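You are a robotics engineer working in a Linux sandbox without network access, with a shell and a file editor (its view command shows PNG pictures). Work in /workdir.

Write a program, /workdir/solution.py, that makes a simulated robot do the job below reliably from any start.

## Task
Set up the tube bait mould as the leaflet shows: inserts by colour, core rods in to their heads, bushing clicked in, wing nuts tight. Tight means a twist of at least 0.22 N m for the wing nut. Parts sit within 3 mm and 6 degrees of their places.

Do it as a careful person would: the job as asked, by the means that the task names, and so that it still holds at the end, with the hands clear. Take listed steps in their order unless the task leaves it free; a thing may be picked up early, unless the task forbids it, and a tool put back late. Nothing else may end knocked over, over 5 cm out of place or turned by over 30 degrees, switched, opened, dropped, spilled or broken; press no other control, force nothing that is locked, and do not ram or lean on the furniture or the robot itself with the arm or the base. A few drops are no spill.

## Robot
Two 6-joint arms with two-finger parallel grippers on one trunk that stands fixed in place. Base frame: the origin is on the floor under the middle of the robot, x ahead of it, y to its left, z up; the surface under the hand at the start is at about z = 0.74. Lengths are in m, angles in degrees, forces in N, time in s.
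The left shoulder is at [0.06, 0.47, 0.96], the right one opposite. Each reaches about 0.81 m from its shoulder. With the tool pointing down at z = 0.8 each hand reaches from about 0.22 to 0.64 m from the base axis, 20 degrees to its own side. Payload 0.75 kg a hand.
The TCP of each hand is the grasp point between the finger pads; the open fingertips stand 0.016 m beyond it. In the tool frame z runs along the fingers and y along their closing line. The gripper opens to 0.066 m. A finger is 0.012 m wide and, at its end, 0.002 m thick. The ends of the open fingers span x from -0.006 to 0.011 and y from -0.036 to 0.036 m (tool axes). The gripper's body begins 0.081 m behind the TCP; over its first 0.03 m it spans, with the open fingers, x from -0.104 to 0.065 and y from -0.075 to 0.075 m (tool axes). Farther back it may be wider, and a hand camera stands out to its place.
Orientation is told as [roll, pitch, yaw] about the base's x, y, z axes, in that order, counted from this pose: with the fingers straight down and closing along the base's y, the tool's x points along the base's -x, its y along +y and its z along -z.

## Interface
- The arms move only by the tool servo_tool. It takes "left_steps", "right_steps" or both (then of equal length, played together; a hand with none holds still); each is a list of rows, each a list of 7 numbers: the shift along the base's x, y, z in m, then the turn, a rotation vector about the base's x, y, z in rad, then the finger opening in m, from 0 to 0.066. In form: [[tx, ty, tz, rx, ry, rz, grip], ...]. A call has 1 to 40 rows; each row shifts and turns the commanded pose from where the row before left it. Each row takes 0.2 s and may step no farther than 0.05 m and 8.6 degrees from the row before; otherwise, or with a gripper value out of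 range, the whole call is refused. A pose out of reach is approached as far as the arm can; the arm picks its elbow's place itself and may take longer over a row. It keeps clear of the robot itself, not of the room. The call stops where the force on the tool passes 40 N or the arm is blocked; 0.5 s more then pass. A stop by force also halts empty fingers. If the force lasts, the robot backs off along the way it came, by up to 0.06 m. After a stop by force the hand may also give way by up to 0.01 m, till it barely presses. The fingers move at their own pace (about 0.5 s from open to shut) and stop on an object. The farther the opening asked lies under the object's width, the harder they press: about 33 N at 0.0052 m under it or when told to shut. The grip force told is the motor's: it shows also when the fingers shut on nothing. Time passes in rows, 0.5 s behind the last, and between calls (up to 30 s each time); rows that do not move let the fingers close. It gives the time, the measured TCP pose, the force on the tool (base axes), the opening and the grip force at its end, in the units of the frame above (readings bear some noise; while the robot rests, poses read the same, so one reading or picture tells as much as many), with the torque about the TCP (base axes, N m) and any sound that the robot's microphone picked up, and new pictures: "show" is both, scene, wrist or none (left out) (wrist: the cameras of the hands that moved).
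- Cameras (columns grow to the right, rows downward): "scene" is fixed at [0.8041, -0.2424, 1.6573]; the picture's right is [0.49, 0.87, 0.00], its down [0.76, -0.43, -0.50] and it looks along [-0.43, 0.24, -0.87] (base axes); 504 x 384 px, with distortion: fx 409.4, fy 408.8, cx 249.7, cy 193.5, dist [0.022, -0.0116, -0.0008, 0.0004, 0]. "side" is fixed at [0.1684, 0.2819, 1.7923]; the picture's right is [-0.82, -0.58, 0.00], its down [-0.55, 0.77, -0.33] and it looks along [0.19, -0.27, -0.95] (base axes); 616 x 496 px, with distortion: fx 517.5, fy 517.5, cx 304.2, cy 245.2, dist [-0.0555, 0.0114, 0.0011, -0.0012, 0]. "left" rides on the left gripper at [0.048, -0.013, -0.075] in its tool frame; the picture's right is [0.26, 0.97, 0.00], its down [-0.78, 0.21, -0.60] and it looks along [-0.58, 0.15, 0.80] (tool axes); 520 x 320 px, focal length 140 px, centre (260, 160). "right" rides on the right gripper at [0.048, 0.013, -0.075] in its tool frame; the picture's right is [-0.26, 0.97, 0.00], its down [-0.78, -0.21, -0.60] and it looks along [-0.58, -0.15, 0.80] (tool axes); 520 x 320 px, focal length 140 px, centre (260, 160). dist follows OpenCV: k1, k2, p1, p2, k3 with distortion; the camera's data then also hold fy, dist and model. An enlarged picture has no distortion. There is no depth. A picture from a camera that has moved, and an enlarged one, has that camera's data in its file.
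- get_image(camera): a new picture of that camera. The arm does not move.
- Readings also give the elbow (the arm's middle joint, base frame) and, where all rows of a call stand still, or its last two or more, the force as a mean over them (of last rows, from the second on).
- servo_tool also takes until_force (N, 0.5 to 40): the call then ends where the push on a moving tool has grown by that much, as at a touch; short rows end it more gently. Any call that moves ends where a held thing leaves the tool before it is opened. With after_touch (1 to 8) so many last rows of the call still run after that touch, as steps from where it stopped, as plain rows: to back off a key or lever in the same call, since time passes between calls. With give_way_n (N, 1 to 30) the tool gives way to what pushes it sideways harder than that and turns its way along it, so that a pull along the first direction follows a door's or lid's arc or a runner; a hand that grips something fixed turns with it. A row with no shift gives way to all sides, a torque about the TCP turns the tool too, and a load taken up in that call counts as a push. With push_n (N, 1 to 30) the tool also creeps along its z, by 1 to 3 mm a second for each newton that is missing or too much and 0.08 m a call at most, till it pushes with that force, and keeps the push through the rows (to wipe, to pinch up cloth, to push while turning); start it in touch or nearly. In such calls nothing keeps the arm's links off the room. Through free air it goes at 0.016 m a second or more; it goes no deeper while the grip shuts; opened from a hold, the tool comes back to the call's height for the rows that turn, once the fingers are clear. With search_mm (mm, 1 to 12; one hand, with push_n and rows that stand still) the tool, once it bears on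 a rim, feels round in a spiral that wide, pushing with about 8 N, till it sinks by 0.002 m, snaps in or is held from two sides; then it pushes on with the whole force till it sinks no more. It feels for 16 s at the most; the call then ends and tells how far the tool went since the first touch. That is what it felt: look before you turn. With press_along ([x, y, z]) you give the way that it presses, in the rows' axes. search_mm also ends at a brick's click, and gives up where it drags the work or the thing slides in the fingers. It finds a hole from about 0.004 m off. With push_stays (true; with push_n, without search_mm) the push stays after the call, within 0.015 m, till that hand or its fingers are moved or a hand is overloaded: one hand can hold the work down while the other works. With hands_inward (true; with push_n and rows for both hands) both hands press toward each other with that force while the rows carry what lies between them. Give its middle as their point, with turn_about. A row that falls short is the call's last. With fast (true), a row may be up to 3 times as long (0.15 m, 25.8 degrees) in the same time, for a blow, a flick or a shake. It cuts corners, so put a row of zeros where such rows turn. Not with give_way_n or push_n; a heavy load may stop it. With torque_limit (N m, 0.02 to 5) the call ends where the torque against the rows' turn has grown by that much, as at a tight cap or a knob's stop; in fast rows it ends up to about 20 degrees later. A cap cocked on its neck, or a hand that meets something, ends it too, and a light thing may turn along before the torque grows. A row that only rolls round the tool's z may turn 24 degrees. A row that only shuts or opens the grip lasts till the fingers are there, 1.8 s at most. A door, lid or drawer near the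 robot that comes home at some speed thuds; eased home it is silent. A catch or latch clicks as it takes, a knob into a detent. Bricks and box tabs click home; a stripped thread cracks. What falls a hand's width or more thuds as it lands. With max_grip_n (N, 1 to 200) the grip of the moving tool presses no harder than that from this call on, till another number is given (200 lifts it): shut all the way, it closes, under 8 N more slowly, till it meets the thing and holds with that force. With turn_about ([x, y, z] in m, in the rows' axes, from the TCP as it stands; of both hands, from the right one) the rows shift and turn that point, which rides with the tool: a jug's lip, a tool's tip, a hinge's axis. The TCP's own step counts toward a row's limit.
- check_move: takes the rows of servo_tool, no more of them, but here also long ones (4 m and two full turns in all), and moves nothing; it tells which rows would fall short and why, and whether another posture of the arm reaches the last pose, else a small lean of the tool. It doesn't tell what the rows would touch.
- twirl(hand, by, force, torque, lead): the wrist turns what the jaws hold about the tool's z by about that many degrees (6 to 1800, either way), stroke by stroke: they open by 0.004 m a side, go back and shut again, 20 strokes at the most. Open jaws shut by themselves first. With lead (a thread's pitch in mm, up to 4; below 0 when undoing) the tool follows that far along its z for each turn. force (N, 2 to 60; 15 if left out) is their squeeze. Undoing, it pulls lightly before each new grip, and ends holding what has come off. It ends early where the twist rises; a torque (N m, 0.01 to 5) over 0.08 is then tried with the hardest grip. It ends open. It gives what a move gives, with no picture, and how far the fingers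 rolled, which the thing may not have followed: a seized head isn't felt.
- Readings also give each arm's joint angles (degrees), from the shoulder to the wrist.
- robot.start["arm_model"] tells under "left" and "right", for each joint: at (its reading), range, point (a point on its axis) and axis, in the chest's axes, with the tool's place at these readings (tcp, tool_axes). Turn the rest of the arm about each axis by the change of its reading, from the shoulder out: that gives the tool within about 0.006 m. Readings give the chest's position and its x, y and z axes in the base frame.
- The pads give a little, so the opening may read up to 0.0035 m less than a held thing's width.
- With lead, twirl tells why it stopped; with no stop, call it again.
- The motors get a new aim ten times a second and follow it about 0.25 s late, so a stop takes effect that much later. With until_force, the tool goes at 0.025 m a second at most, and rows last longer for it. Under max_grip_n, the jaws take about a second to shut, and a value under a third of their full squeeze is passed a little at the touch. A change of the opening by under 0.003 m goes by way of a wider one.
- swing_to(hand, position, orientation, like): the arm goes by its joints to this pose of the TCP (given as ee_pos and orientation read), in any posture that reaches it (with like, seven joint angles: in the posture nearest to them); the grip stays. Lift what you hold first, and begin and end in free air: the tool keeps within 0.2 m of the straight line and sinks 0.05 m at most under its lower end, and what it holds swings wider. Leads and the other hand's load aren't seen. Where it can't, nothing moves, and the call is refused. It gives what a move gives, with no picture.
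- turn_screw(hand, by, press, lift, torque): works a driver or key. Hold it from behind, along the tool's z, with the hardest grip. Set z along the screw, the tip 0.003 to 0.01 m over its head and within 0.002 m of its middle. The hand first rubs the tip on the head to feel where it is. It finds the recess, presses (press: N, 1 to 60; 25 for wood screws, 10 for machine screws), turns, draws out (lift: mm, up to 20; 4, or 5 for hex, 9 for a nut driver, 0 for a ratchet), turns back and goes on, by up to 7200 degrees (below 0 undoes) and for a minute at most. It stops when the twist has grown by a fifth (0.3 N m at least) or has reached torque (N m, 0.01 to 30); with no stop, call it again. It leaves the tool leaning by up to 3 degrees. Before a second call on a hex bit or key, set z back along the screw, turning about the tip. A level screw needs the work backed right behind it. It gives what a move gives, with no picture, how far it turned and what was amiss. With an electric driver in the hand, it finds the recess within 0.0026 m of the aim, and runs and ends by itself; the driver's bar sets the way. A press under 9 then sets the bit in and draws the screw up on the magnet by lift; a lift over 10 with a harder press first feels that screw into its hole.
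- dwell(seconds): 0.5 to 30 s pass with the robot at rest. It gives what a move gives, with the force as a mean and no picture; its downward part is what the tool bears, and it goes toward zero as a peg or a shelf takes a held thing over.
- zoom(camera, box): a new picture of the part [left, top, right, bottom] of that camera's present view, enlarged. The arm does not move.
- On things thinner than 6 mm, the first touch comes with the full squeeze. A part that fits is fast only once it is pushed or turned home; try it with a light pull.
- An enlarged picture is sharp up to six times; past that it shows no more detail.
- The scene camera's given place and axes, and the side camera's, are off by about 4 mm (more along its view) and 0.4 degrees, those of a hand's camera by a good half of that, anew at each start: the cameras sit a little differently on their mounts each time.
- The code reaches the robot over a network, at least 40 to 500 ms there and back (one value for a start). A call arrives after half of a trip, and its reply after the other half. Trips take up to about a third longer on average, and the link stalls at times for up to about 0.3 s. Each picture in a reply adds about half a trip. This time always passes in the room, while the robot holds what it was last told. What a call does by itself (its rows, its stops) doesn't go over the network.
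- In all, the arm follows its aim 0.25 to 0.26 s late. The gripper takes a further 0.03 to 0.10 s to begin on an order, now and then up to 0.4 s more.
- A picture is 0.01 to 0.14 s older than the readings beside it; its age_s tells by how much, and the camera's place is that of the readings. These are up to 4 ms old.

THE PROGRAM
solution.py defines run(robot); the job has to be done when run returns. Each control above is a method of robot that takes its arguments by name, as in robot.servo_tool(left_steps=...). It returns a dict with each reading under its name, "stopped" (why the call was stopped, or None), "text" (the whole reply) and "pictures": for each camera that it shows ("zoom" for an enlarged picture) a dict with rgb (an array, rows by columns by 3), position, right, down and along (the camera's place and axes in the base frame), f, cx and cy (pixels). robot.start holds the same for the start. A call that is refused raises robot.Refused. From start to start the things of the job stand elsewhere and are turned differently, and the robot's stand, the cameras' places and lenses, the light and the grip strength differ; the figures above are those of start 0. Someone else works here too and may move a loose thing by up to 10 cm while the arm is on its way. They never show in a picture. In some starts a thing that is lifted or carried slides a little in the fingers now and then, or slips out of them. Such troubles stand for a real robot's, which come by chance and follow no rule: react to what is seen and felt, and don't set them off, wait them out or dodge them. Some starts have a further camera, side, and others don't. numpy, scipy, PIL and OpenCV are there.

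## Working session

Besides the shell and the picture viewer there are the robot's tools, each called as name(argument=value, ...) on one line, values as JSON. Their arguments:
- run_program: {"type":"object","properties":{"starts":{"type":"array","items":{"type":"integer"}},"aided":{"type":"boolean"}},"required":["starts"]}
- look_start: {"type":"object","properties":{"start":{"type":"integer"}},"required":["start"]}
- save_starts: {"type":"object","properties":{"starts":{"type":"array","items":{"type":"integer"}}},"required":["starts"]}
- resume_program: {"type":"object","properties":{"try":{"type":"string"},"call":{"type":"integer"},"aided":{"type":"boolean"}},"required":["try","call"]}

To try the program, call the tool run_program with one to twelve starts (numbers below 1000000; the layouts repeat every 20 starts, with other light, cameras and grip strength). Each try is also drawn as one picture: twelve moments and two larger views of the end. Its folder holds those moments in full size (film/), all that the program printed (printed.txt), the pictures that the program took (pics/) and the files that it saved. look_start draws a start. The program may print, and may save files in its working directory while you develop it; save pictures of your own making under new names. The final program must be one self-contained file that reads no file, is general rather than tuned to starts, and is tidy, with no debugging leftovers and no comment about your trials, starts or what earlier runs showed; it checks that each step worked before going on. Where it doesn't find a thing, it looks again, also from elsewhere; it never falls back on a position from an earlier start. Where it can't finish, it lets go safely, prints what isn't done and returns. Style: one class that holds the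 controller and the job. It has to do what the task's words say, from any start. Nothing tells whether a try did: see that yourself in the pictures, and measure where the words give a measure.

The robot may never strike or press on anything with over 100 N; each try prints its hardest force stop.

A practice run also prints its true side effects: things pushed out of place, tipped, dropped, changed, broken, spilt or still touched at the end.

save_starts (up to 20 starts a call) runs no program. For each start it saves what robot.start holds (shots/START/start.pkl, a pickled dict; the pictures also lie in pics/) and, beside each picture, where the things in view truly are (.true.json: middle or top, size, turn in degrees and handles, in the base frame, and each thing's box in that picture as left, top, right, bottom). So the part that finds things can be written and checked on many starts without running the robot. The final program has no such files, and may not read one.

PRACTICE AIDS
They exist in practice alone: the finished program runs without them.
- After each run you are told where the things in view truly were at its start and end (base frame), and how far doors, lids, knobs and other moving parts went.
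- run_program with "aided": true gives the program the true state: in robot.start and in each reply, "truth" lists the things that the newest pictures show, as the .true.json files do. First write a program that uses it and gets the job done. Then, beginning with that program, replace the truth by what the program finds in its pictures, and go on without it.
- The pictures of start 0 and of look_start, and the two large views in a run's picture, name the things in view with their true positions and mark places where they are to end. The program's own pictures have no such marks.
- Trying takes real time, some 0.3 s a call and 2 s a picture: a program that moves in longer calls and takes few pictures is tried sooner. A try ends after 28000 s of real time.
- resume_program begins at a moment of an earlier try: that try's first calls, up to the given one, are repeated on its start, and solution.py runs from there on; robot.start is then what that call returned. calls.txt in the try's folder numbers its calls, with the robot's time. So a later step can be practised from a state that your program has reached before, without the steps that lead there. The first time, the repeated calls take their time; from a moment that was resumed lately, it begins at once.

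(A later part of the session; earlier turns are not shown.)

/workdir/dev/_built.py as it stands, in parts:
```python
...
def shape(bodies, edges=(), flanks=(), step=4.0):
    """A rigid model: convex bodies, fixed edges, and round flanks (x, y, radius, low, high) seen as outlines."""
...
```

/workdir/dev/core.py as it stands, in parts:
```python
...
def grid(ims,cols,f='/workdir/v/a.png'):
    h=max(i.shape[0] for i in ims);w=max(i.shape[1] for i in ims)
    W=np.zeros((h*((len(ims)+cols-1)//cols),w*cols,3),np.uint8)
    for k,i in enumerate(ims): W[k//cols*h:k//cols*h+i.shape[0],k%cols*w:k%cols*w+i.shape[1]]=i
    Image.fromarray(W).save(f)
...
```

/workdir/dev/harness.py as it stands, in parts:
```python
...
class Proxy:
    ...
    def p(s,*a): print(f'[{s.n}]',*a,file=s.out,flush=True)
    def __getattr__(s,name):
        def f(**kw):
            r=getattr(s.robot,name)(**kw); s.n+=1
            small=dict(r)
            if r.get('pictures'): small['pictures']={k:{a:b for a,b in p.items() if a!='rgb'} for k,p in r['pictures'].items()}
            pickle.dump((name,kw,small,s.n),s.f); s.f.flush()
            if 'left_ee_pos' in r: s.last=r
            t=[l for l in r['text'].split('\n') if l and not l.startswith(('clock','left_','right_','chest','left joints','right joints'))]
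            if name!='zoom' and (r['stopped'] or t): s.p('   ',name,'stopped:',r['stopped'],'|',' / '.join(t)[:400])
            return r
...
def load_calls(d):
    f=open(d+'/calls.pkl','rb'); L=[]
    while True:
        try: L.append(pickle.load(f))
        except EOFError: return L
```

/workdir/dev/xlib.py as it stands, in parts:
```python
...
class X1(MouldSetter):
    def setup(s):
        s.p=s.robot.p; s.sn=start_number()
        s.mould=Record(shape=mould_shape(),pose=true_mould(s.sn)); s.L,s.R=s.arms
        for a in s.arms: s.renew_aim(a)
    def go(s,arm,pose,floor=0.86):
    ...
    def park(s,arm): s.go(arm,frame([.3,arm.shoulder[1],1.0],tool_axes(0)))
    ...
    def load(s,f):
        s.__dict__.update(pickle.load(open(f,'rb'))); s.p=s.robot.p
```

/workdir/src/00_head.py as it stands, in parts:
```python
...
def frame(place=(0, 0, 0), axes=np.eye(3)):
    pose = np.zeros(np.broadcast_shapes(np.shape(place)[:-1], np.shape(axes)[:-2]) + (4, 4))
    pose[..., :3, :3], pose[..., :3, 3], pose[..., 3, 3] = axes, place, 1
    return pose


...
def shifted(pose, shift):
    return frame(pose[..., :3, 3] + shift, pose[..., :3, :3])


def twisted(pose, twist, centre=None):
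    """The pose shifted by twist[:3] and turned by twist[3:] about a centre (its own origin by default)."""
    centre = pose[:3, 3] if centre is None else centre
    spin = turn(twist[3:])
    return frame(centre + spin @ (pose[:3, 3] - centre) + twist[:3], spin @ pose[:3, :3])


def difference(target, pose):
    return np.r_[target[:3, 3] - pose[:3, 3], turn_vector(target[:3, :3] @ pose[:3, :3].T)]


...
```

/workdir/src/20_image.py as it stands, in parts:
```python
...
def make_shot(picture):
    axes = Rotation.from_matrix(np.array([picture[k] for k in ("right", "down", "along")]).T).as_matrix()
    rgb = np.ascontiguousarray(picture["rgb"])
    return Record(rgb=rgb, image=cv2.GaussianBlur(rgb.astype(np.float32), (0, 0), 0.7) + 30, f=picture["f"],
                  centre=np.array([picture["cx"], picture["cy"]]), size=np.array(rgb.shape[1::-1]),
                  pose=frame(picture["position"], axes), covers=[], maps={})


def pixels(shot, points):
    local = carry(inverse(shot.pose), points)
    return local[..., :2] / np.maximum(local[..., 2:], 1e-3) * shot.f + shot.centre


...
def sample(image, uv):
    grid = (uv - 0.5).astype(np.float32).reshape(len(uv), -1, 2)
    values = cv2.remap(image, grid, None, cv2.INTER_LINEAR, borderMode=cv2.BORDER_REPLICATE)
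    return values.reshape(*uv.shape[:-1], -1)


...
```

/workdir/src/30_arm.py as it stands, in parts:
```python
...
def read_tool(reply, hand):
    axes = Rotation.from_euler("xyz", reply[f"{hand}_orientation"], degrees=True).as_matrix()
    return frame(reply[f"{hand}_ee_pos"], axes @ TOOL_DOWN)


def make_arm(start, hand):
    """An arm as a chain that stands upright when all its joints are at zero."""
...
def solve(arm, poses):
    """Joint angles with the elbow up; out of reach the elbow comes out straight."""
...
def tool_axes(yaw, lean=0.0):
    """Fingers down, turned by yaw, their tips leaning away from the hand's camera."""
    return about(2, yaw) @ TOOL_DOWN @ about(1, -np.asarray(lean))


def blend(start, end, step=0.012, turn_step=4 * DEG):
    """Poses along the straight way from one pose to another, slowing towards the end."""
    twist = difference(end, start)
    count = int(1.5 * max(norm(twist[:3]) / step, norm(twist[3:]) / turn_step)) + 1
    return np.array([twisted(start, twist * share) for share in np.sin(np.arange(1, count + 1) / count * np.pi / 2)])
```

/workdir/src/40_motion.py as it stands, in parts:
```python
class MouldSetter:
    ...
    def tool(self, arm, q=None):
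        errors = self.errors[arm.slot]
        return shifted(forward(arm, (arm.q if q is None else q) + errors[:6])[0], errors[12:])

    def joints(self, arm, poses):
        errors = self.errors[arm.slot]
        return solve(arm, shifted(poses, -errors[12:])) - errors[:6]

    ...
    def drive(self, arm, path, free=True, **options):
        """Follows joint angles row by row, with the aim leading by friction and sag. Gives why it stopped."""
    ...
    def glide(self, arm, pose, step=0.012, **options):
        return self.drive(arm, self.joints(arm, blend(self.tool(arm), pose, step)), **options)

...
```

```bash
cd /workdir/dev && cat > t4.py <<'E'
from harness import *
L=load_calls(sys.argv[1]); h=sys.argv[2]; lo,hi=int(sys.argv[3]),int(sys.argv[4])
arm=make_arm(L[0][2],h); cmd=None
for c in L[1:]:
    n,kw,r,k=c
    if n=='swing_to' and kw['hand']==h: cmd=read_tool({h+'_ee_pos':kw['position'],h+'_orientation':kw['orientation']},h); a0=solve(arm,cmd); q0=solve(arm,read_tool(r,h))
    if n=='servo_tool' and h+'_steps' in kw:
        for row in kw[h+'_steps']: cmd=twisted(cmd,np.array(row[:6]))
        a=solve(arm,cmd); q=solve(arm,read_tool(r,h))
        f=lambda v:' '.join('%6.2f'%x for x in v/DEG)
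        if lo<=k<=hi: print('%3d %2d'%(k,len(kw[h+'_steps'])),'daim',f(a-a0),' dq',f(q-q0),' aim-q',f(a-q), ' q',(q/DEG).round()[1:5] if k%10==0 else '')
        a0,q0=a,q
E
python3 t4.py ../runs/009_start0 right 21 68
```

```text
 21 11 daim  -7.41  -0.51  11.15  13.35  -2.85 -32.64  dq  -7.14  -0.93  10.94  13.22  -2.92 -32.22  aim-q  -0.18  -0.71   0.75   0.21  -0.71  -0.38  q 
 23  4 daim   0.09   1.79  -0.57   0.05  -1.39  -0.04  dq   0.02   1.87  -0.00  -0.05  -1.16   0.15  aim-q  -0.11  -0.78   0.18   0.31  -0.94  -0.57  q 
 24  1 daim  -0.01  -1.01  -0.07   0.06  -0.15  -0.12  dq   0.00  -0.03  -0.04   0.16  -0.23  -0.58  aim-q  -0.12  -1.77   0.16   0.21  -0.85  -0.11  q 
 25  3 daim  -0.11   1.65   1.83   0.06  -2.12   0.23  dq   0.01   0.80   0.82   0.13  -1.82   0.32  aim-q  -0.24  -0.91   1.17   0.15  -1.16  -0.20  q 
 26  1 daim  -0.04  -1.69   0.28  -0.29  -0.11  -0.37  dq  -0.06  -0.19   0.67  -0.17  -0.58  -0.53  aim-q  -0.22  -2.42   0.78   0.02  -0.69  -0.03  q 
 27  3 daim   0.76  -1.36  -0.69  -0.25   1.88   0.98  dq   0.25  -1.22   0.03   0.10   1.49   0.37  aim-q   0.30  -2.56   0.05  -0.33  -0.29   0.58  q 
 28  1 daim   0.08  -0.05  -0.07  -0.07   0.04   0.15  dq   0.08  -0.02  -0.15  -0.03   0.27   0.10  aim-q   0.30  -2.59   0.13  -0.37  -0.52   0.63  q 
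 29  3 daim  -0.81   3.01   0.66   0.26  -1.88  -0.85  dq  -0.36   1.08   0.22  -0.13  -1.70  -0.26  aim-q  -0.16  -0.65   0.58   0.03  -0.71   0.04  q 
 30  1 daim  -0.01   0.06  -0.58   0.25   0.41   0.36  dq  -0.03   0.11  -0.13   0.10   0.12   0.01  aim-q  -0.14  -0.70   0.13   0.17  -0.42   0.40  q [49. 65. -0. 51.]
 31  1 daim  -0.00   0.02  -0.00   0.02  -0.11   0.02  dq   0.00   0.01   0.00  -0.00  -0.01   0.00  aim-q  -0.14  -0.69   0.13   0.19  -0.52   0.42  q 
 32  3 daim   0.60  -2.88  -0.44  -0.31   1.70   0.35  dq   0.12  -1.19   0.07   0.11   1.43   0.34  aim-q   0.33  -2.38  -0.38  -0.24  -0.24   0.43  q 
 33  1 daim   0.04   1.74  -0.13  -0.16   0.05   0.02  dq   0.26   0.01  -0.06  -0.24  -0.26   0.49  aim-q   0.11  -0.66  -0.45  -0.16   0.06  -0.04  q 
 34  3 daim  -0.64   1.19   0.33   0.51  -1.90  -0.76  dq  -0.35   0.98   0.06   0.02  -1.24  -0.45  aim-q  -0.18  -0.45  -0.18   0.33  -0.60  -0.35  q 
 35  1 daim  -0.01   0.06  -0.02   0.04   0.33  -0.08  dq   0.03   0.08  -0.11   0.16  -0.16  -0.16  aim-q  -0.22  -0.46  -0.09   0.22  -0.11  -0.26  q 
 36  1 daim  -0.02   0.04   0.25   0.00   0.09  -0.03  dq   0.01   0.05   0.21   0.12  -0.07  -0.06  aim-q  -0.25  -0.47  -0.06   0.10   0.05  -0.23  q 
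 37  3 daim  -0.02   0.13  -0.22  -0.41  -0.04  -0.02  dq  -0.03   0.08  -0.09  -0.05   0.11  -0.19  aim-q  -0.23  -0.43  -0.18  -0.26  -0.10  -0.05  q 
 39  3 daim   0.00   0.19   0.04   0.00  -0.65   0.04  dq  -0.02   0.19  -0.32  -0.09  -0.07  -0.06  aim-q  -0.22  -0.43   0.18  -0.17  -0.68   0.05  q 
 41  3 daim   0.00   0.29   0.74   0.14  -0.35   0.31  dq  -0.02  -0.05   0.16  -0.02  -0.41   0.09  aim-q  -0.20  -0.09   0.76  -0.01  -0.61   0.26  q 
 43  3 daim   0.00   0.49   0.08   0.26  -0.57  -0.36  dq  -0.00   0.08  -0.10  -0.03  -0.18   0.11  aim-q  -0.20   0.33   0.94   0.28  -1.00  -0.21  q 
 45  3 daim   0.00   0.60   0.07   0.01  -0.67  -0.04  dq   0.00   0.09  -0.07   0.01  -0.71  -0.01  aim-q  -0.20   0.84   1.08   0.27  -0.96  -0.24  q 
 47  3 daim  -0.00  -1.10  -0.15  -0.10   1.66   0.03  dq  -0.05   0.03  -0.15   0.17   0.63  -0.25  aim-q  -0.15  -0.28   1.08  -0.00   0.07   0.04  q 
 49  3 daim   0.00  -2.33  -0.12  -0.31   0.70   0.38  dq   0.03  -0.28   0.35  -0.40   1.13   0.57  aim-q  -0.18  -2.33   0.61   0.09  -0.36  -0.14  q 
 51  4 daim   0.12  -5.27  -3.80  -0.36   8.50   0.54  dq   0.03  -5.01  -3.07  -0.42   8.38   0.50  aim-q  -0.09  -2.59  -0.12   0.15  -0.24  -0.11  q 
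 52 16 daim  10.84   5.18   6.21 -32.63  -7.15  77.49  dq  10.59   3.16   5.77 -32.26  -6.74  77.41  aim-q   0.15  -0.56   0.32  -0.22  -0.64  -0.03  q 
 54  3 daim  -0.47   1.47  -0.81  -0.69  -1.28   0.86  dq  -0.19   1.56  -0.18  -0.52  -1.40   0.32  aim-q  -0.12  -0.66  -0.31  -0.39  -0.51   0.51  q 
 55  1 daim   0.40  -1.72  -0.03  -0.09   0.45   0.17  dq   0.19   0.03  -0.32  -0.24   0.13   0.44  aim-q   0.09  -2.41  -0.02  -0.24  -0.19   0.24  q 
 56  3 daim  -0.10   2.98   1.10  -0.74  -1.77   1.24  dq   0.08   1.38  -0.24  -0.67  -0.88   0.90  aim-q  -0.10  -0.82   1.32  -0.31  -1.08   0.58  q 
 57  1 daim  -0.21  -1.86   0.30  -0.02  -0.14   0.10  dq  -0.05  -0.04   0.10   0.04  -0.32  -0.13  aim-q  -0.26  -2.64   1.52  -0.37  -0.90   0.80  q 
 58  1 daim  -0.02  -0.06   0.22  -0.03  -0.04   0.12  dq  -0.02  -0.13   0.26  -0.05  -0.21   0.42  aim-q  -0.27  -2.57   1.47  -0.35  -0.73   0.51  q 
 59  2 daim   0.52  -1.41   0.66   0.72   1.26  -0.80  dq   0.17  -1.32   1.65   0.33   0.45   0.00  aim-q   0.08  -2.66   0.49   0.04   0.08  -0.29  q 
 60  1 daim  -0.23  -0.03  -0.97  -0.08   0.11  -0.11  dq  -0.02  -0.12  -0.35   0.30   0.60  -0.59  aim-q  -0.13  -2.56  -0.13  -0.34  -0.40   0.19  q [ 49.  69. -34.  51.]
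 61  2 daim  -0.31   3.22  -0.61  -0.65  -1.32   0.88  dq  -0.25   0.79  -0.11  -0.49  -1.44   0.56  aim-q  -0.19  -0.13  -0.64  -0.50  -0.28   0.51  q 
 62  1 daim   0.27   0.17  -0.18  -0.05   0.54   0.02  dq   0.12   0.34  -0.63  -0.24   0.65   0.30  aim-q  -0.04  -0.30  -0.20  -0.32  -0.39   0.24  q 
 63  1 daim  -0.25   0.07  -0.02   0.23  -0.48  -0.42  dq  -0.06   0.03  -0.04   0.01  -0.54  -0.24  aim-q  -0.22  -0.26  -0.18  -0.10  -0.34   0.05  q 
 64  2 daim  -0.16  -2.78  -0.55   0.83   1.64  -1.17  dq  -0.15  -0.23  -1.16   1.23   1.94  -1.59  aim-q  -0.22  -2.80   0.44  -0.50  -0.64   0.47  q 
 65  1 daim   0.01  -0.12   1.03  -0.49  -0.51   0.47  dq  -0.04  -0.48   0.82  -0.37  -0.44   0.34  aim-q  -0.17  -2.44   0.65  -0.62  -0.70   0.59  q 
 66  2 daim   0.50   2.88   0.48  -0.72  -1.16   1.21  dq   0.10   0.81   0.10  -0.73  -0.54   1.10  aim-q   0.23  -0.36   1.03  -0.61  -1.31   0.70  q 
 67  1 daim   0.04   0.04   0.06  -0.02  -0.15   0.04  dq   0.04   0.00   0.09  -0.26  -0.25  -0.02  aim-q   0.22  -0.32   0.99  -0.37  -1.21   0.76  q 
 68  1 daim   0.02   0.04   0.03   0.37  -0.09   0.05  dq   0.00  -0.02  -0.01   0.02  -0.03   0.06  aim-q   0.24  -0.27   1.03  -0.02  -1.27   0.74  q 
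```

```bash
cd /workdir && cat > dev/exp.py <<'E'
from xlib import *
def run(robot):
    J=X1(Proxy(robot)); J.setup(); p=J.p; L,R=J.arms
    a,b=(R,L) if J.sn%2==0 else (L,R); s=1 if a is R else -1
    J.park(b)
    rng=np.random.default_rng(J.sn)
    for P,A in (([.45,-.04*s,.87],tool_axes(50*s*DEG,15*DEG)),([.44,0,.87],tool_axes(0*DEG,40*DEG)),([.38,-.25*s,.87],tool_axes(-40*DEG,0))):
        T=frame(P,A); J.go(a,T); log=[]
        for k in range(12):
            G=shifted(T,rng.normal(0,.002,3)); mode=k%3
            J.glide(a,shifted(G,.02*Z))
            e=[]
            for i in range(4):
                if mode==0: J.glide(a,G,0.008)
                elif mode==1: J.glide(a,G,0.002)
                else: J.drive(a,np.vstack([J.joints(a,blend(J.tool(a),G,.008)),[J.joints(a,G)]*3]))
                e.append(mm(difference(G,J.tool(a))[:3]))
            p(mode,*e)
        p(a.lead.T/DEG)
E
```

```text
(no output)
```

run_program(starts=[0,1])

```text
start 0: the program ran to its end; ended at 313 s after 186 calls; force stops 0; side effects: none; picture: runs/010_start0/film.png
truly, at the start (base frame, m): guide pin middle [0.303, -0.042, 0.766], turned -22.0 degrees; guide pin middle [0.489, -0.092, 0.766], turned -31.0 degrees; red skirt insert middle [0.331, -0.245, 0.759], turned -95.0 degrees; core rod middle [0.526, -0.14, 0.765], turned -90.0 degrees; gold skirt insert middle [0.344, -0.3, 0.759], turned -83.0 degrees; core rod middle [0.526, -0.178, 0.765], turned -90.0 degrees; green skirt insert middle [0.43, -0.119, 0.759], turned -153.0 degrees; core rod middle [0.526, -0.216, 0.765], turned -90.0 degrees; blue skirt insert middle [0.415, -0.27, 0.759], turned -90.0 degrees; core rod middle [0.526, -0.254, 0.765], turned -90.0 degrees;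 purple skirt insert middle [0.407, -0.166, 0.759], turned -25.0 degrees; core rod middle [0.526, -0.292, 0.765], turned -90.0 degrees; tube mould lid middle [0.535, 0.34, 0.784], turned -90.0 degrees; clamp washer middle [0.41, 0.275, 0.761], turned -90.0 degrees; clamp washer middle [0.41, 0.325, 0.761], turned -90.0 degrees; sprue bushing middle [0.385, -0.063, 0.762], turned 37.0 degrees
truly, at the end (base frame, m): guide pin middle [0.303, -0.042, 0.766], turned -22.0 degrees; guide pin middle [0.489, -0.092, 0.766], turned -31.0 degrees; red skirt insert middle [0.331, -0.245, 0.759], turned -95.0 degrees; core rod middle [0.526, -0.14, 0.765], turned -90.0 degrees; gold skirt insert middle [0.344, -0.3, 0.759], turned -83.0 degrees; core rod middle [0.526, -0.178, 0.765], turned -90.0 degrees; green skirt insert middle [0.43, -0.119, 0.759], turned -153.0 degrees; core rod middle [0.526, -0.216, 0.765], turned -90.0 degrees; blue skirt insert middle [0.415, -0.27, 0.759], turned -90.0 degrees; core rod middle [0.526, -0.254, 0.765], turned -90.0 degrees; purple skirt insert middle [0.407, -0.166, 0.759], turned -25.0 degrees; core rod middle [0.526, -0.292, 0.765], turned -90.0 degrees; tube mould lid middle [0.535, 0.34, 0.784], turned -90.0 degrees; clamp washer middle [0.41, 0.275, 0.761], turned -90.0 degrees; clamp washer middle [0.41, 0.325, 0.761], turned -90.0 degrees; sprue bushing middle [0.385, -0.063, 0.762], turned 37.0 degrees

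start 1: the program ran to its end; ended at 289 s after 186 calls; force stops 0; side effects: none; picture: runs/010_start1/film.png
truly, at the start (base frame, m): guide pin middle [0.537, -0.005, 0.766], turned -32.0 degrees; guide pin middle [0.312, 0.342, 0.766], turned -63.0 degrees; red skirt insert middle [0.379, -0.276, 0.759], turned -136.0 degrees; core rod middle [0.476, -0.19, 0.765], turned -90.0 degrees; gold skirt insert middle [0.394, -0.371, 0.759], turned -54.0 degrees; core rod middle [0.476, -0.228, 0.765], turned -90.0 degrees; green skirt insert middle [0.276, -0.179, 0.759], turned -46.0 degrees; core rod middle [0.476, -0.266, 0.765], turned -90.0 degrees; blue skirt insert middle [0.31, -0.307, 0.759], turned 110.0 degrees; core rod middle [0.476, -0.304, 0.765], turned -90.0 degrees; purple skirt insert middle [0.354, -0.225, 0.759], turned 144.0 degrees; core rod middle [0.476, -0.342, 0.765], turned -90.0 degrees; tube mould lid middle [0.485, 0.29, 0.784], turned -90.0 degrees; clamp washer middle [0.36, 0.225, 0.761], turned -90.0 degrees; clamp washer middle [0.36, 0.275, 0.761], turned -90.0 degrees; sprue bushing middle [0.425, -0.132, 0.762], turned -101.0 degrees
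truly, at the end (base frame, m): guide pin middle [0.537, -0.005, 0.766], turned -32.0 degrees; guide pin middle [0.312, 0.342, 0.766], turned -63.0 degrees; red skirt insert middle [0.379, -0.276, 0.759], turned -136.0 degrees; core rod middle [0.476, -0.19, 0.765], turned -90.0 degrees; gold skirt insert middle [0.394, -0.371, 0.759], turned -54.0 degrees; core rod middle [0.476, -0.228, 0.765], turned -90.0 degrees; green skirt insert middle [0.276, -0.179, 0.759], turned -46.0 degrees; core rod middle [0.476, -0.266, 0.765], turned -90.0 degrees; blue skirt insert middle [0.31, -0.307, 0.759], turned 110.0 degrees; core rod middle [0.476, -0.304, 0.765], turned -90.0 degrees; purple skirt insert middle [0.354, -0.225, 0.759], turned 144.0 degrees; core rod middle [0.476, -0.342, 0.765], turned -90.0 degrees; tube mould lid middle [0.485, 0.29, 0.784], turned -90.0 degrees; clamp washer middle [0.36, 0.225, 0.761], turned -90.0 degrees; clamp washer middle [0.36, 0.275, 0.761], turned -90.0 degrees; sprue bushing middle [0.425, -0.132, 0.762], turned -101.0 degrees
```

```bash
cd /workdir && cat runs/010_start0/log.txt | cut -c1-200;  tail -17 runs/010_start1/log.txt; cd dev; python3 t4.py ../runs/010_start0 right 30 65
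```

```text
[3] go left [ 0.3 -0.1 -1.8]mm [-0.1  0.3  0.2]deg None
[4] go right [2.3 2.5 3. ]mm [ 0.24 -0.33  0.17]deg None
[9] 0 [-2.  -1.4  0.7] [-1.4 -0.9  1.8] [-0.5  0.1 -0.3] [0.4 1.  0.5]
[14] 1 [ 0.6 -0.5  0.4] [0.4 0.  1.9] [-0.7  0.   0.3] [-0.8  0.  -0.1]
[19] 2 [-0.4 -1.1 -1.5] [ 0.2 -0.6  0.3] [ 0.2 -0.5 -1.1] [0.4 0.3 0.1]
[24] 0 [-0.9  0.9 -0. ] [-0.  -0.   1.1] [1.2 0.7 0.2] [-0.7 -1.  -1.4]
[29] 1 [-0.5  0.3  1.5] [-0.2 -0.   0. ] [-0.5 -0.4 -0.5] [-0.1 -0.6 -0.6]
[34] 2 [-0.3  0.   0.2] [-0.1  1.2  0.6] [-1.2  0.  -0.3] [0.7 0.7 0.2]
[39] 0 [ 0.4 -0.   0.5] [1.8 0.2 0.9] [-1.2 -0.8 -1.2] [ 0.  -1.  -1.7]
[44] 1 [0.5 0.9 1.7] [-0.3  1.   1.1] [-0.5 -0.6 -2.6] [0.8 0.8 2.2]
[49] 2 [ 0.6  0.6 -0.4] [0.8 0.7 1.4] [-0.5 -1.7 -1.9] [-0.1 -0.7 -1.5]
[54] 0 [0.9 0.4 0.2] [0.9 0.5 0.8] [ 0.8  1.  -0.7] [0.1 0.5 0.2]
[59] 1 [-0.4 -0.2  1.3] [1.6 1.  3.1] [-0.5 -1.3 -2.6] [-0.4 -0.5  0.2]
[64] 2 [-0.6 -0.3  2.2] [-0.4 -0.4  2.6] [0.8 0.7 2.4] [ 0.3 -0.1  1.6]
[64] [[ 0.0625  0.0665 -0.2814  0.0382  0.0612  0.2013]
 [ 0.1665  0.953   0.3636  0.1297  0.2173  0.1512]
 [ 0.     -2.3992 -1.0153  0.0196  0.0394 -0.    ]]
[65] go right [ 1.5 -0.9  1.1]mm [-0.15 -0.4   0.07]deg None
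[70] 0 [-0.9 -0.4 -0.6] [-0.   0.1 -0.2] [ 0.3 -0.7 -0.7] [ 0.8 -0.7 -0.2]
[75] 1 [0.5 2.  3.7] [-1.3 -0.3 -2.8] [-0.6  1.   1.3] [-0.5  0.6  0. ]
[80] 2 [0.7 1.3 0.1] [1.1 1.1 1.1] [ 0.2 -0.   1.7] [-0.   0.6  0. ]
[85] 0 [-0.   0.4  1.8] [-0.  -1.1 -1.7] [-0.   1.5  1.2] [ 0.1  0.7 -0.8]
[90] 1 [0.2 0.  0.8] [ 0.5 -1.6  0.3] [ 0.3  1.6 -0.2] [-0.2 -0.5  0. ]
[95] 2 [-0.  -1.4 -0.4] [-0.  -0.9 -0.1] [ 0.2 -0.6 -1.3] [0.9 0.2 0.5]
[100] 0 [0.4 0.8 1.7] [-0.2  0.6  1.1] [-0.7 -0.2 -0. ] [ 0.5  0.7 -0.1]
[105] 1 [-0.9  2.   2.8] [-0.  -2.2 -1.6] [-0.4 -0.8 -0.7] [ 0.2 -0.8 -0.4]
[110] 2 [2.  0.3 1.1] [1.  0.9 1.1] [0.8 0.8 1. ] [0.6 0.8 0.9]
[115] 0 [-1.5 -0.7 -1. ] [-1.  -0.1  0.1] [-0.3 -0.5 -0. ] [-0.1 -0.6 -0. ]
[120] 1 [0.2 0.7 0.9] [ 0.3  0.2 -0.4] [-0.   0.2 -1.2] [-0.6 -0.7 -1.6]
[125] 2 [0.3 0.5 0.4] [-0.6 -0.4 -0.2] [-0.1 -1.2 -1.7] [-0.1 -1.2 -2.1]
[125] [[ 0.0913  0.1146 -0.1315 -0.3035 -0.0782  0.258 ]
 [ 0.1827  0.9423  0.3637  0.1288  0.2196  0.1664]
 [ 0.     -2.4856 -0.8462 -0.2677  0.1331 -0.    ]]
[126] go right [-0.4  0.4 -0.9]mm [ 0.26  0.31 -0.2 ]deg None
[131] 0 [0.1 0.9 3. ] [ 0.7  0.9 -2.2] [0.1 0.5 1.7] [-1.3 -1.1 -1.9]
[136] 1 [0.4 0.1 1.5] [-0.5  0.4 -1.8] [0.4 0.7 1.6] [-0.   0.3 -1.2]
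[141] 2 [ 0.3 -0.1  2.1] [ 0.2 -0.5 -2.4] [0.3 1.7 0.5] [-0.6  0.9  1.7]
[146] 0 [-0.3  0.1  2.9] [ 0.   0.3 -1.5] [0.1 0.6 0.4] [ 1.  -0.4  2.7]
[151] 1 [-0.4 -0.4  0.4] [-0.9  0.4 -1.8] [0.8 1.4 2.2] [-0.5 -0.2 -1.3]
[156] 2 [-0.3 -0.   2.4] [ 1.4  0.9 -1.2] [0.1 0.7 1.2] [-0.9  0.8  0.2]
[161] 0 [ 1.  -0.4  1.5] [-0.2 -0.3 -1.8] [-0.3 -0.1  0. ] [-0.2  0.7  1. ]
[166] 1 [0.6 0.4 1.8] [0.5 0.1 0.3] [-0.8 -0.2 -2.2] [-0.5 -0.3 -1. ]
[171] 2 [-0.5  0.4  1.1] [ 1.1 -0.5 -2.7] [0.8 0.1 1. ] [-0.5 -1.3 -2.2]
[176] 0 [0.2 0.7 2.2] [-0.2  0.4 -0. ] [-0.4  0.1  0.5] [-0.2 -0.4  0.2]
[181] 1 [0.6 1.5 3.6] [-0.5  0.4 -0.9] [-0.4  0.9  2.3] [-1.   0.6 -0.7]
[186] 2 [-0.4 -0.5  0.4] [ 0.  -1.4 -0.8] [-0.2 -0.1 -0.2] [1.  1.  1.8]
[186] [[-0.0328  0.1226 -0.0586  0.1008 -0.2544 -0.1937]
 [ 0.1926  0.8645  0.349   0.1257  0.1905  0.1721]
 [ 0.     -2.6536 -0.5416 -0.7732  0.1661 -0.    ]]
 [ 0.     -2.267  -1.2593 -0.346  -0.0701 -0.    ]]
[126] go left [-1.2  0.7 -2.9]mm [ 0.24  0.45 -0.  ]deg None
[131] 0 [ 0.3 -0.6  2.6] [ 1.   0.3 -0.3] [ 0.2 -0.2  1.9] [ 0.4 -0.2  0.5]
[136] 1 [-0.5 -0.5  1.6] [-1.3 -0.1 -1.9] [ 0.5 -0.8  1. ] [-0.4  0.5 -1.5]
[141] 2 [ 0.4 -0.4  1.7] [-0.8 -0.3 -1. ] [ 0.5 -0.9  1.4] [-0.3  0.  -1.2]
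[146] 0 [-0.3 -0.5  1.5] [ 1.2 -0.6  0.8] [ 0.7  0.3 -0.8] [-0.1 -0.6  2.3]
[151] 1 [-0.4 -0.4  0.6] [ 1.1 -1.   0.2] [-0.   0.2 -1.1] [0.4 1.  1. ]
[156] 2 [0.2 0.7 1.4] [ 0.1 -0.4 -1.7] [-0.5 -0.   2.5] [-1.4  0.6 -2.1]
[161] 0 [ 0.3 -0.2  0.5] [ 0.3 -0.4  0.9] [ 0.6  0.5 -0.7] [ 0.1 -0.3  1.1]
[166] 1 [-0.1  0.8  1.7] [-0.7  0.6 -0.9] [-0.4  0.3 -0.8] [-0.1  0.3 -0.3]
[171] 2 [ 0.2 -0.1  1.1] [-0.2  0.1 -1.8] [ 1.  -0.5  1.3] [ 0.8 -0.2  0.6]
[176] 0 [ 0.7 -0.3  1.2] [ 1.1 -0.   0.4] [-0.1  0.3 -1.5] [-0.7 -0.1  1.4]
[181] 1 [ 0.5 -0.4  1.1] [-0.1 -0.1 -1.1] [-0.2 -0.2  0.2] [ 0.   0.  -0.6]
[186] 2 [ 0.9 -0.3  1.1] [-0.  -1.3  1.1] [-0.5  0.4 -2.4] [ 0.3 -0.6  0.9]
[186] [[-0.0157  0.1399  0.0273  0.0174 -0.1081  0.0499]
 [ 0.1622  0.8675  0.3457  0.1192  0.178   0.1033]
 [ 0.     -2.5497 -1.1936 -0.4322 -0.0631 -0.    ]]
 30  3 daim  -0.36  -1.01  -3.18   0.08   3.85  -0.24  dq  -0.27  -1.46  -1.61   0.19   2.88  -0.32  aim-q  -0.20  -1.94  -1.37   0.20   0.58  -0.08  q [39. 65.  1. 61.]
 31  7 daim  -0.04   3.26   2.31  -0.19  -3.23   0.35  dq  -0.12   1.67   1.00  -0.01  -2.47   0.05  aim-q  -0.11  -0.36  -0.06   0.02  -0.17   0.22  q 
 32  4 daim   0.13  -1.19   0.01  -0.09  -0.00   0.00  dq  -0.04   0.00   0.02  -0.09   0.27  -0.09  aim-q   0.06  -1.55  -0.07   0.02  -0.45   0.31  q 
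 33  4 daim   0.18  -0.75   0.01   0.19  -0.07   0.07  dq  -0.01  -0.04  -0.01   0.03  -0.44  -0.02  aim-q   0.25  -2.26  -0.05   0.18  -0.07   0.40  q 
 34  4 daim   0.03  -0.00   0.01   0.07   0.44   0.07  dq   0.01  -0.15   0.32   0.27   0.14   0.06  aim-q   0.26  -2.11  -0.35  -0.02   0.23   0.41  q 
 35  3 daim   0.07  -0.37  -4.17  -0.30   3.74   0.11  dq   0.18  -0.22  -3.93  -0.39   3.84   0.32  aim-q   0.15  -2.25  -0.60   0.07   0.13   0.19  q 
 36  5 daim  -0.29   3.13   2.63   0.34  -3.38  -0.31  dq   0.01   1.24   2.06  -0.03  -3.00   0.09  aim-q  -0.15  -0.36  -0.04   0.43  -0.24  -0.21  q 
 37  1 daim  -0.05  -0.99  -0.15   0.05  -0.01  -0.10  dq  -0.02   0.00   0.02   0.37   0.29  -0.31  aim-q  -0.17  -1.35  -0.22   0.11  -0.54   0.00  q 
 38  1 daim  -0.02  -0.96  -0.38  -0.34  -0.08   0.40  dq  -0.04  -0.02  -0.26  -0.36  -0.44   0.34  aim-q  -0.14  -2.29  -0.33   0.13  -0.18   0.07  q 
 39  1 daim  -0.00  -0.01   0.53   0.31   0.43  -0.40  dq  -0.00  -0.10   0.07   0.35   0.15  -0.18  aim-q  -0.15  -2.20   0.13   0.09   0.11  -0.15  q 
 40  3 daim  -0.40  -1.50  -2.07  -0.21   2.87  -0.40  dq  -0.35  -1.21  -1.45  -0.12   2.76  -0.34  aim-q  -0.20  -2.49  -0.49  -0.00   0.22  -0.21  q [40. 63.  1. 62.]
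 41 15 daim  -0.01   3.07   2.60   0.14  -3.35  -0.06  dq  -0.09   0.98   2.28   0.06  -2.96  -0.25  aim-q  -0.13  -0.40  -0.17   0.08  -0.18  -0.03  q 
 42  2 daim   0.11  -0.68  -0.80  -0.09   0.42   0.38  dq  -0.04   0.06  -0.23  -0.08   0.17   0.29  aim-q   0.03  -1.13  -0.74   0.07   0.07   0.06  q 
 43  2 daim   0.21  -1.27  -0.01   0.16  -0.40  -0.38  dq   0.04  -0.22  -0.27   0.19   0.09  -0.25  aim-q   0.20  -2.19  -0.48   0.04  -0.42  -0.07  q 
 44  3 daim   0.01   1.96   0.78  -0.19  -0.05   0.36  dq   0.01   0.16   0.59  -0.02  -0.35   0.01  aim-q   0.20  -0.38  -0.28  -0.12  -0.12   0.28  q 
 45  3 daim   0.19  -2.90  -2.56  -0.12   3.17   0.27  dq   0.15  -1.40  -1.31  -0.37   2.49   0.27  aim-q   0.24  -1.88  -1.53   0.13   0.56   0.28  q 
 46  7 daim   0.01   3.22   2.29   0.33  -3.27  -0.03  dq   0.05   1.54   0.97   0.22  -2.30  -0.08  aim-q   0.20  -0.21  -0.21   0.25  -0.41   0.34  q 
 47  4 daim   0.00   0.02  -0.23  -0.06  -0.06   0.02  dq   0.01   0.14   0.08  -0.01  -0.12   0.01  aim-q   0.19  -0.33  -0.51   0.19  -0.35   0.35  q 
 48  4 daim  -0.04  -1.61  -0.52  -0.04  -0.03   0.00  dq   0.03  -0.04  -0.48   0.11  -0.08   0.08  aim-q   0.12  -1.90  -0.56   0.05  -0.30   0.27  q 
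 49  4 daim  -0.18  -0.31   0.83  -0.16  -0.01   0.00  dq  -0.02  -0.06   0.16  -0.07   0.10   0.21  aim-q  -0.04  -2.15   0.11  -0.05  -0.41   0.07  q 
 50  3 daim   0.43  -2.06  -1.25  -0.08   3.04   0.23  dq   0.24  -2.03  -0.64  -0.02   2.87   0.37  aim-q   0.15  -2.18  -0.49  -0.12  -0.24  -0.07  q [39. 64.  1. 62.]
 51  5 daim  -0.24   3.12   2.54  -0.02  -3.48  -0.45  dq  -0.01   0.91   2.68  -0.12  -3.89  -0.56  aim-q  -0.08   0.04  -0.63  -0.01   0.17   0.04  q 
 52  1 daim  -0.11   0.09  -0.85   0.09   0.53   0.39  dq  -0.03   0.43  -0.78   0.06   0.95   0.04  aim-q  -0.17  -0.31  -0.71   0.02  -0.25   0.39  q 
 53  1 daim  -0.01  -1.95   0.72  -0.08  -0.49   0.04  dq  -0.03  -0.50   0.71  -0.02  -0.71   0.17  aim-q  -0.14  -1.75  -0.71  -0.04  -0.03   0.26  q 
 54  1 daim   0.05   2.00  -0.80  -0.00   0.45   0.00  dq   0.01   0.24  -0.26  -0.10   0.02   0.35  aim-q  -0.10   0.00  -1.25   0.05   0.41  -0.09  q 
 55  3 daim   0.27  -2.98  -1.85   0.12   2.96  -0.30  dq   0.01  -0.75  -2.62   0.03   3.48  -0.17  aim-q   0.16  -2.23  -0.48   0.14  -0.11  -0.23  q 
 56 16 daim   0.06   3.08   2.51   0.12  -3.41  -0.06  dq   0.01   1.32   1.89   0.10  -3.01  -0.37  aim-q   0.21  -0.47   0.14   0.17  -0.52   0.08  q 
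 57  2 daim   0.01  -1.98   0.09  -0.19  -0.06   0.38  dq   0.04  -0.16   0.60   0.09  -0.14  -0.01  aim-q   0.19  -2.28  -0.37  -0.12  -0.44   0.48  q 
 58  3 daim  -0.02  -0.04  -0.72  -0.07  -0.03   0.06  dq   0.07  -0.38  -0.26  -0.25  -0.37   0.69  aim-q   0.09  -1.94  -0.83   0.06  -0.09  -0.14  q 
 59  3 daim  -0.31   1.95   0.20   0.30   0.45  -0.42  dq  -0.10   0.11   0.34   0.19  -0.34  -0.68  aim-q  -0.12  -0.10  -0.96   0.17   0.69   0.12  q 
 60  3 daim  -0.19  -2.54  -3.16  -0.20   3.76   0.22  dq  -0.21  -1.00  -2.12   0.07   3.42  -0.00  aim-q  -0.10  -1.64  -2.00  -0.11   1.04   0.34  q [39. 65.  1. 61.]
 61  7 daim   0.19   3.18   2.16  -0.03  -3.21  -0.02  dq  -0.00   2.06   0.25  -0.06  -2.02   0.19  aim-q   0.09  -0.53  -0.09  -0.09  -0.16   0.14  q 
 62  4 daim   0.16  -1.88   0.10  -0.00  -0.04  -0.34  dq  -0.02  -0.05   0.19   0.13  -0.24  -0.47  aim-q   0.27  -2.36  -0.18  -0.22   0.04   0.27  q 
 63  4 daim   0.02  -0.10   0.04  -0.06   0.46   0.38  dq   0.06  -0.10   0.08  -0.16   0.42   0.14  aim-q   0.23  -2.35  -0.22  -0.12   0.08   0.52  q 
 64  4 daim   0.00  -0.07   0.02   0.00  -0.51   0.05  dq   0.03   0.01  -0.15  -0.06  -0.07   0.65  aim-q   0.20  -2.43  -0.04  -0.06  -0.36  -0.08  q 
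 65 12 daim  14.31   5.52   1.33 -43.87  -2.89  85.48  dq  14.35   3.51   1.38 -43.34  -3.04  84.95  aim-q   0.16  -0.43  -0.09  -0.59  -0.21   0.45  q 
```

```bash
cd /workdir/dev && cat >> harness.py <<'E'
def load_shot(d,n,L=None):
    L=L or load_calls(d); c=L[n]; cam,p=list(c[2]['pictures'].items())[0]
    p=dict(p,rgb=np.array(Image.open(f'{d}/pics/{n:03d}_{cam}.png').convert('RGB'))); return make_shot(p),c[1].get('camera',cam)
def rectify(shot,origin,u,v,ur,vr,res=0.0001,grid_mm=5,gain=1):
    us=np.arange(*ur,res*1000); vs=np.arange(*vr,res*1000)
    P=origin+(us[None,:,None]*u+vs[:,None,None]*v)*MM
    im=np.clip(sample(shot.rgb,pixels(shot,P)).astype(float)*gain,0,255).astype(np.uint8).copy()
    for a in np.arange(np.ceil(ur[0]/grid_mm)*grid_mm,ur[1],grid_mm):
        k=int(round((a-ur[0])/res/1000)); im[::5,min(k,im.shape[1]-1)]=(255,255,0); cv2.putText(im,'%d'%a,(k,10),0,.35,(255,255,0))
    for a in np.arange(np.ceil(vr[0]/grid_mm)*grid_mm,vr[1],grid_mm):
        k=int(round((a-vr[0])/res/1000)); im[min(k,im.shape[0]-1),::5]=(255,255,0); cv2.putText(im,'%d'%a,(0,k),0,.35,(255,255,0))
    return im
E
cat > t5.py <<'E'
from harness import *
d='../runs/009_start0'; L=load_calls(d); S=pickle.load(open(d+'/calR.pkl','rb')); arm=S['arms'][1]
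e=S['errors'][arm.slot]; e[8]=.0026
cam=twisted(arm.camera,e[6:12]); print(cam, e[6:12])
ims=[]
for n in (8,12):
    s,_=load_shot(d,n,L); s.pose=cam
    for y in (-.033,.033): ims.append(rectify(s,np.array([0,y,0]),X,Z,(-25,25),(-30,25),gain=3))
s,_=load_shot(d,22,L); ims.append(cv2.resize(np.clip(s.rgb*2.,0,255).astype(np.uint8),None,fx=.96,fy=.96)); s.pose=cam
ims.append(rectify(s,np.array([0,0,0]),X,Z,(-25,25),(-30,25),gain=3))
s,_=load_shot(d,12,L); ims.append(cv2.resize(np.clip(s.rgb*2.,0,255).astype(np.uint8),None,fx=.96,fy=.96))
grid(ims,4)
E
python3 t5.py
```

```text
[[-0.256  -0.7755 -0.5771  0.0482]
 [ 0.9667 -0.2067 -0.1511  0.0129]
 [-0.0021 -0.5966  0.8026 -0.0717]
 [ 0.      0.      0.      1.    ]] [-0.0007  0.0006  0.0026 -0.0028 -0.0015 -0.0004]Traceback (most recent call last):
  File "/workdir/dev/t5.py", line 7, in <module>
    s,_=load_shot(d,n,L); s.pose=cam
        ~~~~~~~~~^^^^^^^
  File "/workdir/dev/harness.py", line 37, in load_shot
    p=dict(p,rgb=np.array(Image.open(f'{d}/pics/{n:03d}_{cam}.png').convert('RGB'))); return make_shot(p),c[1].get('camera',cam)
                          ~~~~~~~~~~^^^^^^^^^^^^^^^^^^^^^^^^^^^^^^^
    fp = builtins.open(filename, "rb")
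FileNotFoundError: [Errno 2] No such file or directory: '../runs/009_start0/pics/008_zoom.png'
```

View /workdir/v/a.png

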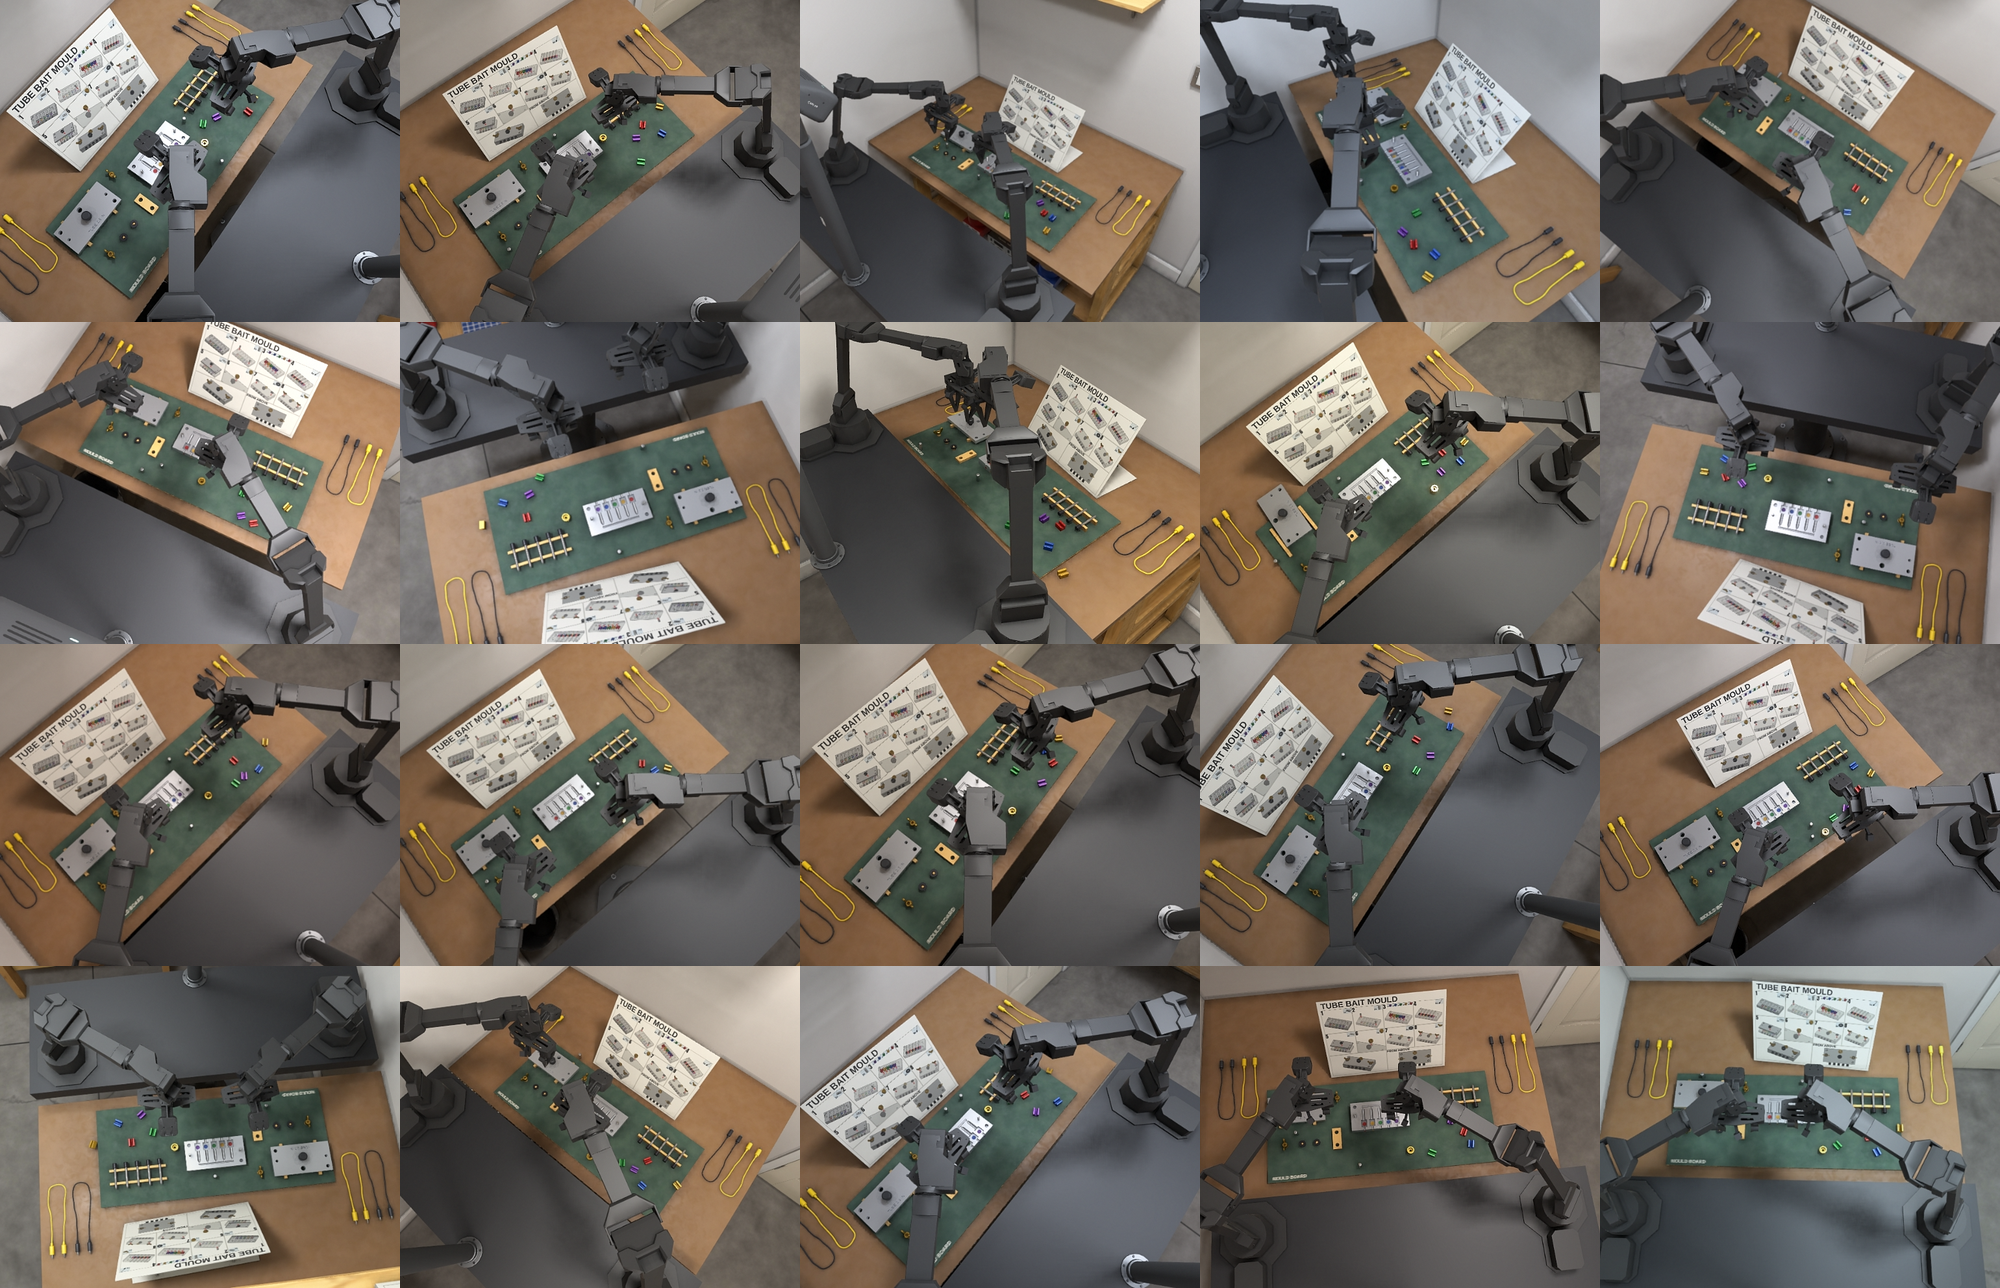

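```bash
cd /workdir/dev && ls ../runs/009_start0/pics | grep png | tr '\n' ' '; du -sh ../runs; df -h /workdir | tail -1
```

```text
000_left.png 000_right.png 000_scene.png 000_side.png 006_zoom.png 010_zoom.png 013_zoom.png 016_zoom.png 020_zoom.png 023_zoom.png 025_zoom.png 029_zoom.png 049_zoom.png 051_zoom.png 053_zoom.png 056_zoom.png 058_zoom.png 060_zoom.png 063_zoom.png 067_zoom.png 087_zoom.png 089_zoom.png 091_zoom.png 094_zoom.png 096_zoom.png 098_zoom.png 100_zoom.png 110_zoom.png 113_zoom.png 115_zoom.png 117_zoom.png 119_zoom.png 122_zoom.png 124_zoom.png 126_zoom.png 250M	../runs
/dev/vda        252G  1.7G   80G   3% /
```

```bash
cd /workdir/dev && python3 - <<'E'
s=open('harness.py').read()
s=s.replace('''            small=dict(r)
            if r.get('pictures'): small['pictures']={k:{a:b for a,b in p.items() if a!='rgb'} for k,p in r['pictures'].items()}
            pickle.dump((name,kw,small,s.n),s.f); s.f.flush()''','''            pickle.dump((name,kw,r,s.n),s.f); s.f.flush()''')
s=s.replace('''    p=dict(p,rgb=np.array(Image.open(f'{d}/pics/{n:03d}_{cam}.png').convert('RGB'))); return''','''    if 'rgb' not in p: p=dict(p,rgb=np.array(Image.open(sorted(glob.glob(d+'/pics/*zoom.png'))[sum(x[0]=='zoom' for x in L[:n])]).convert('RGB')))
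    return''')
open('harness.py','w').write(s)
E
python3 t5.py >/dev/null
```

```text
(no output)
```

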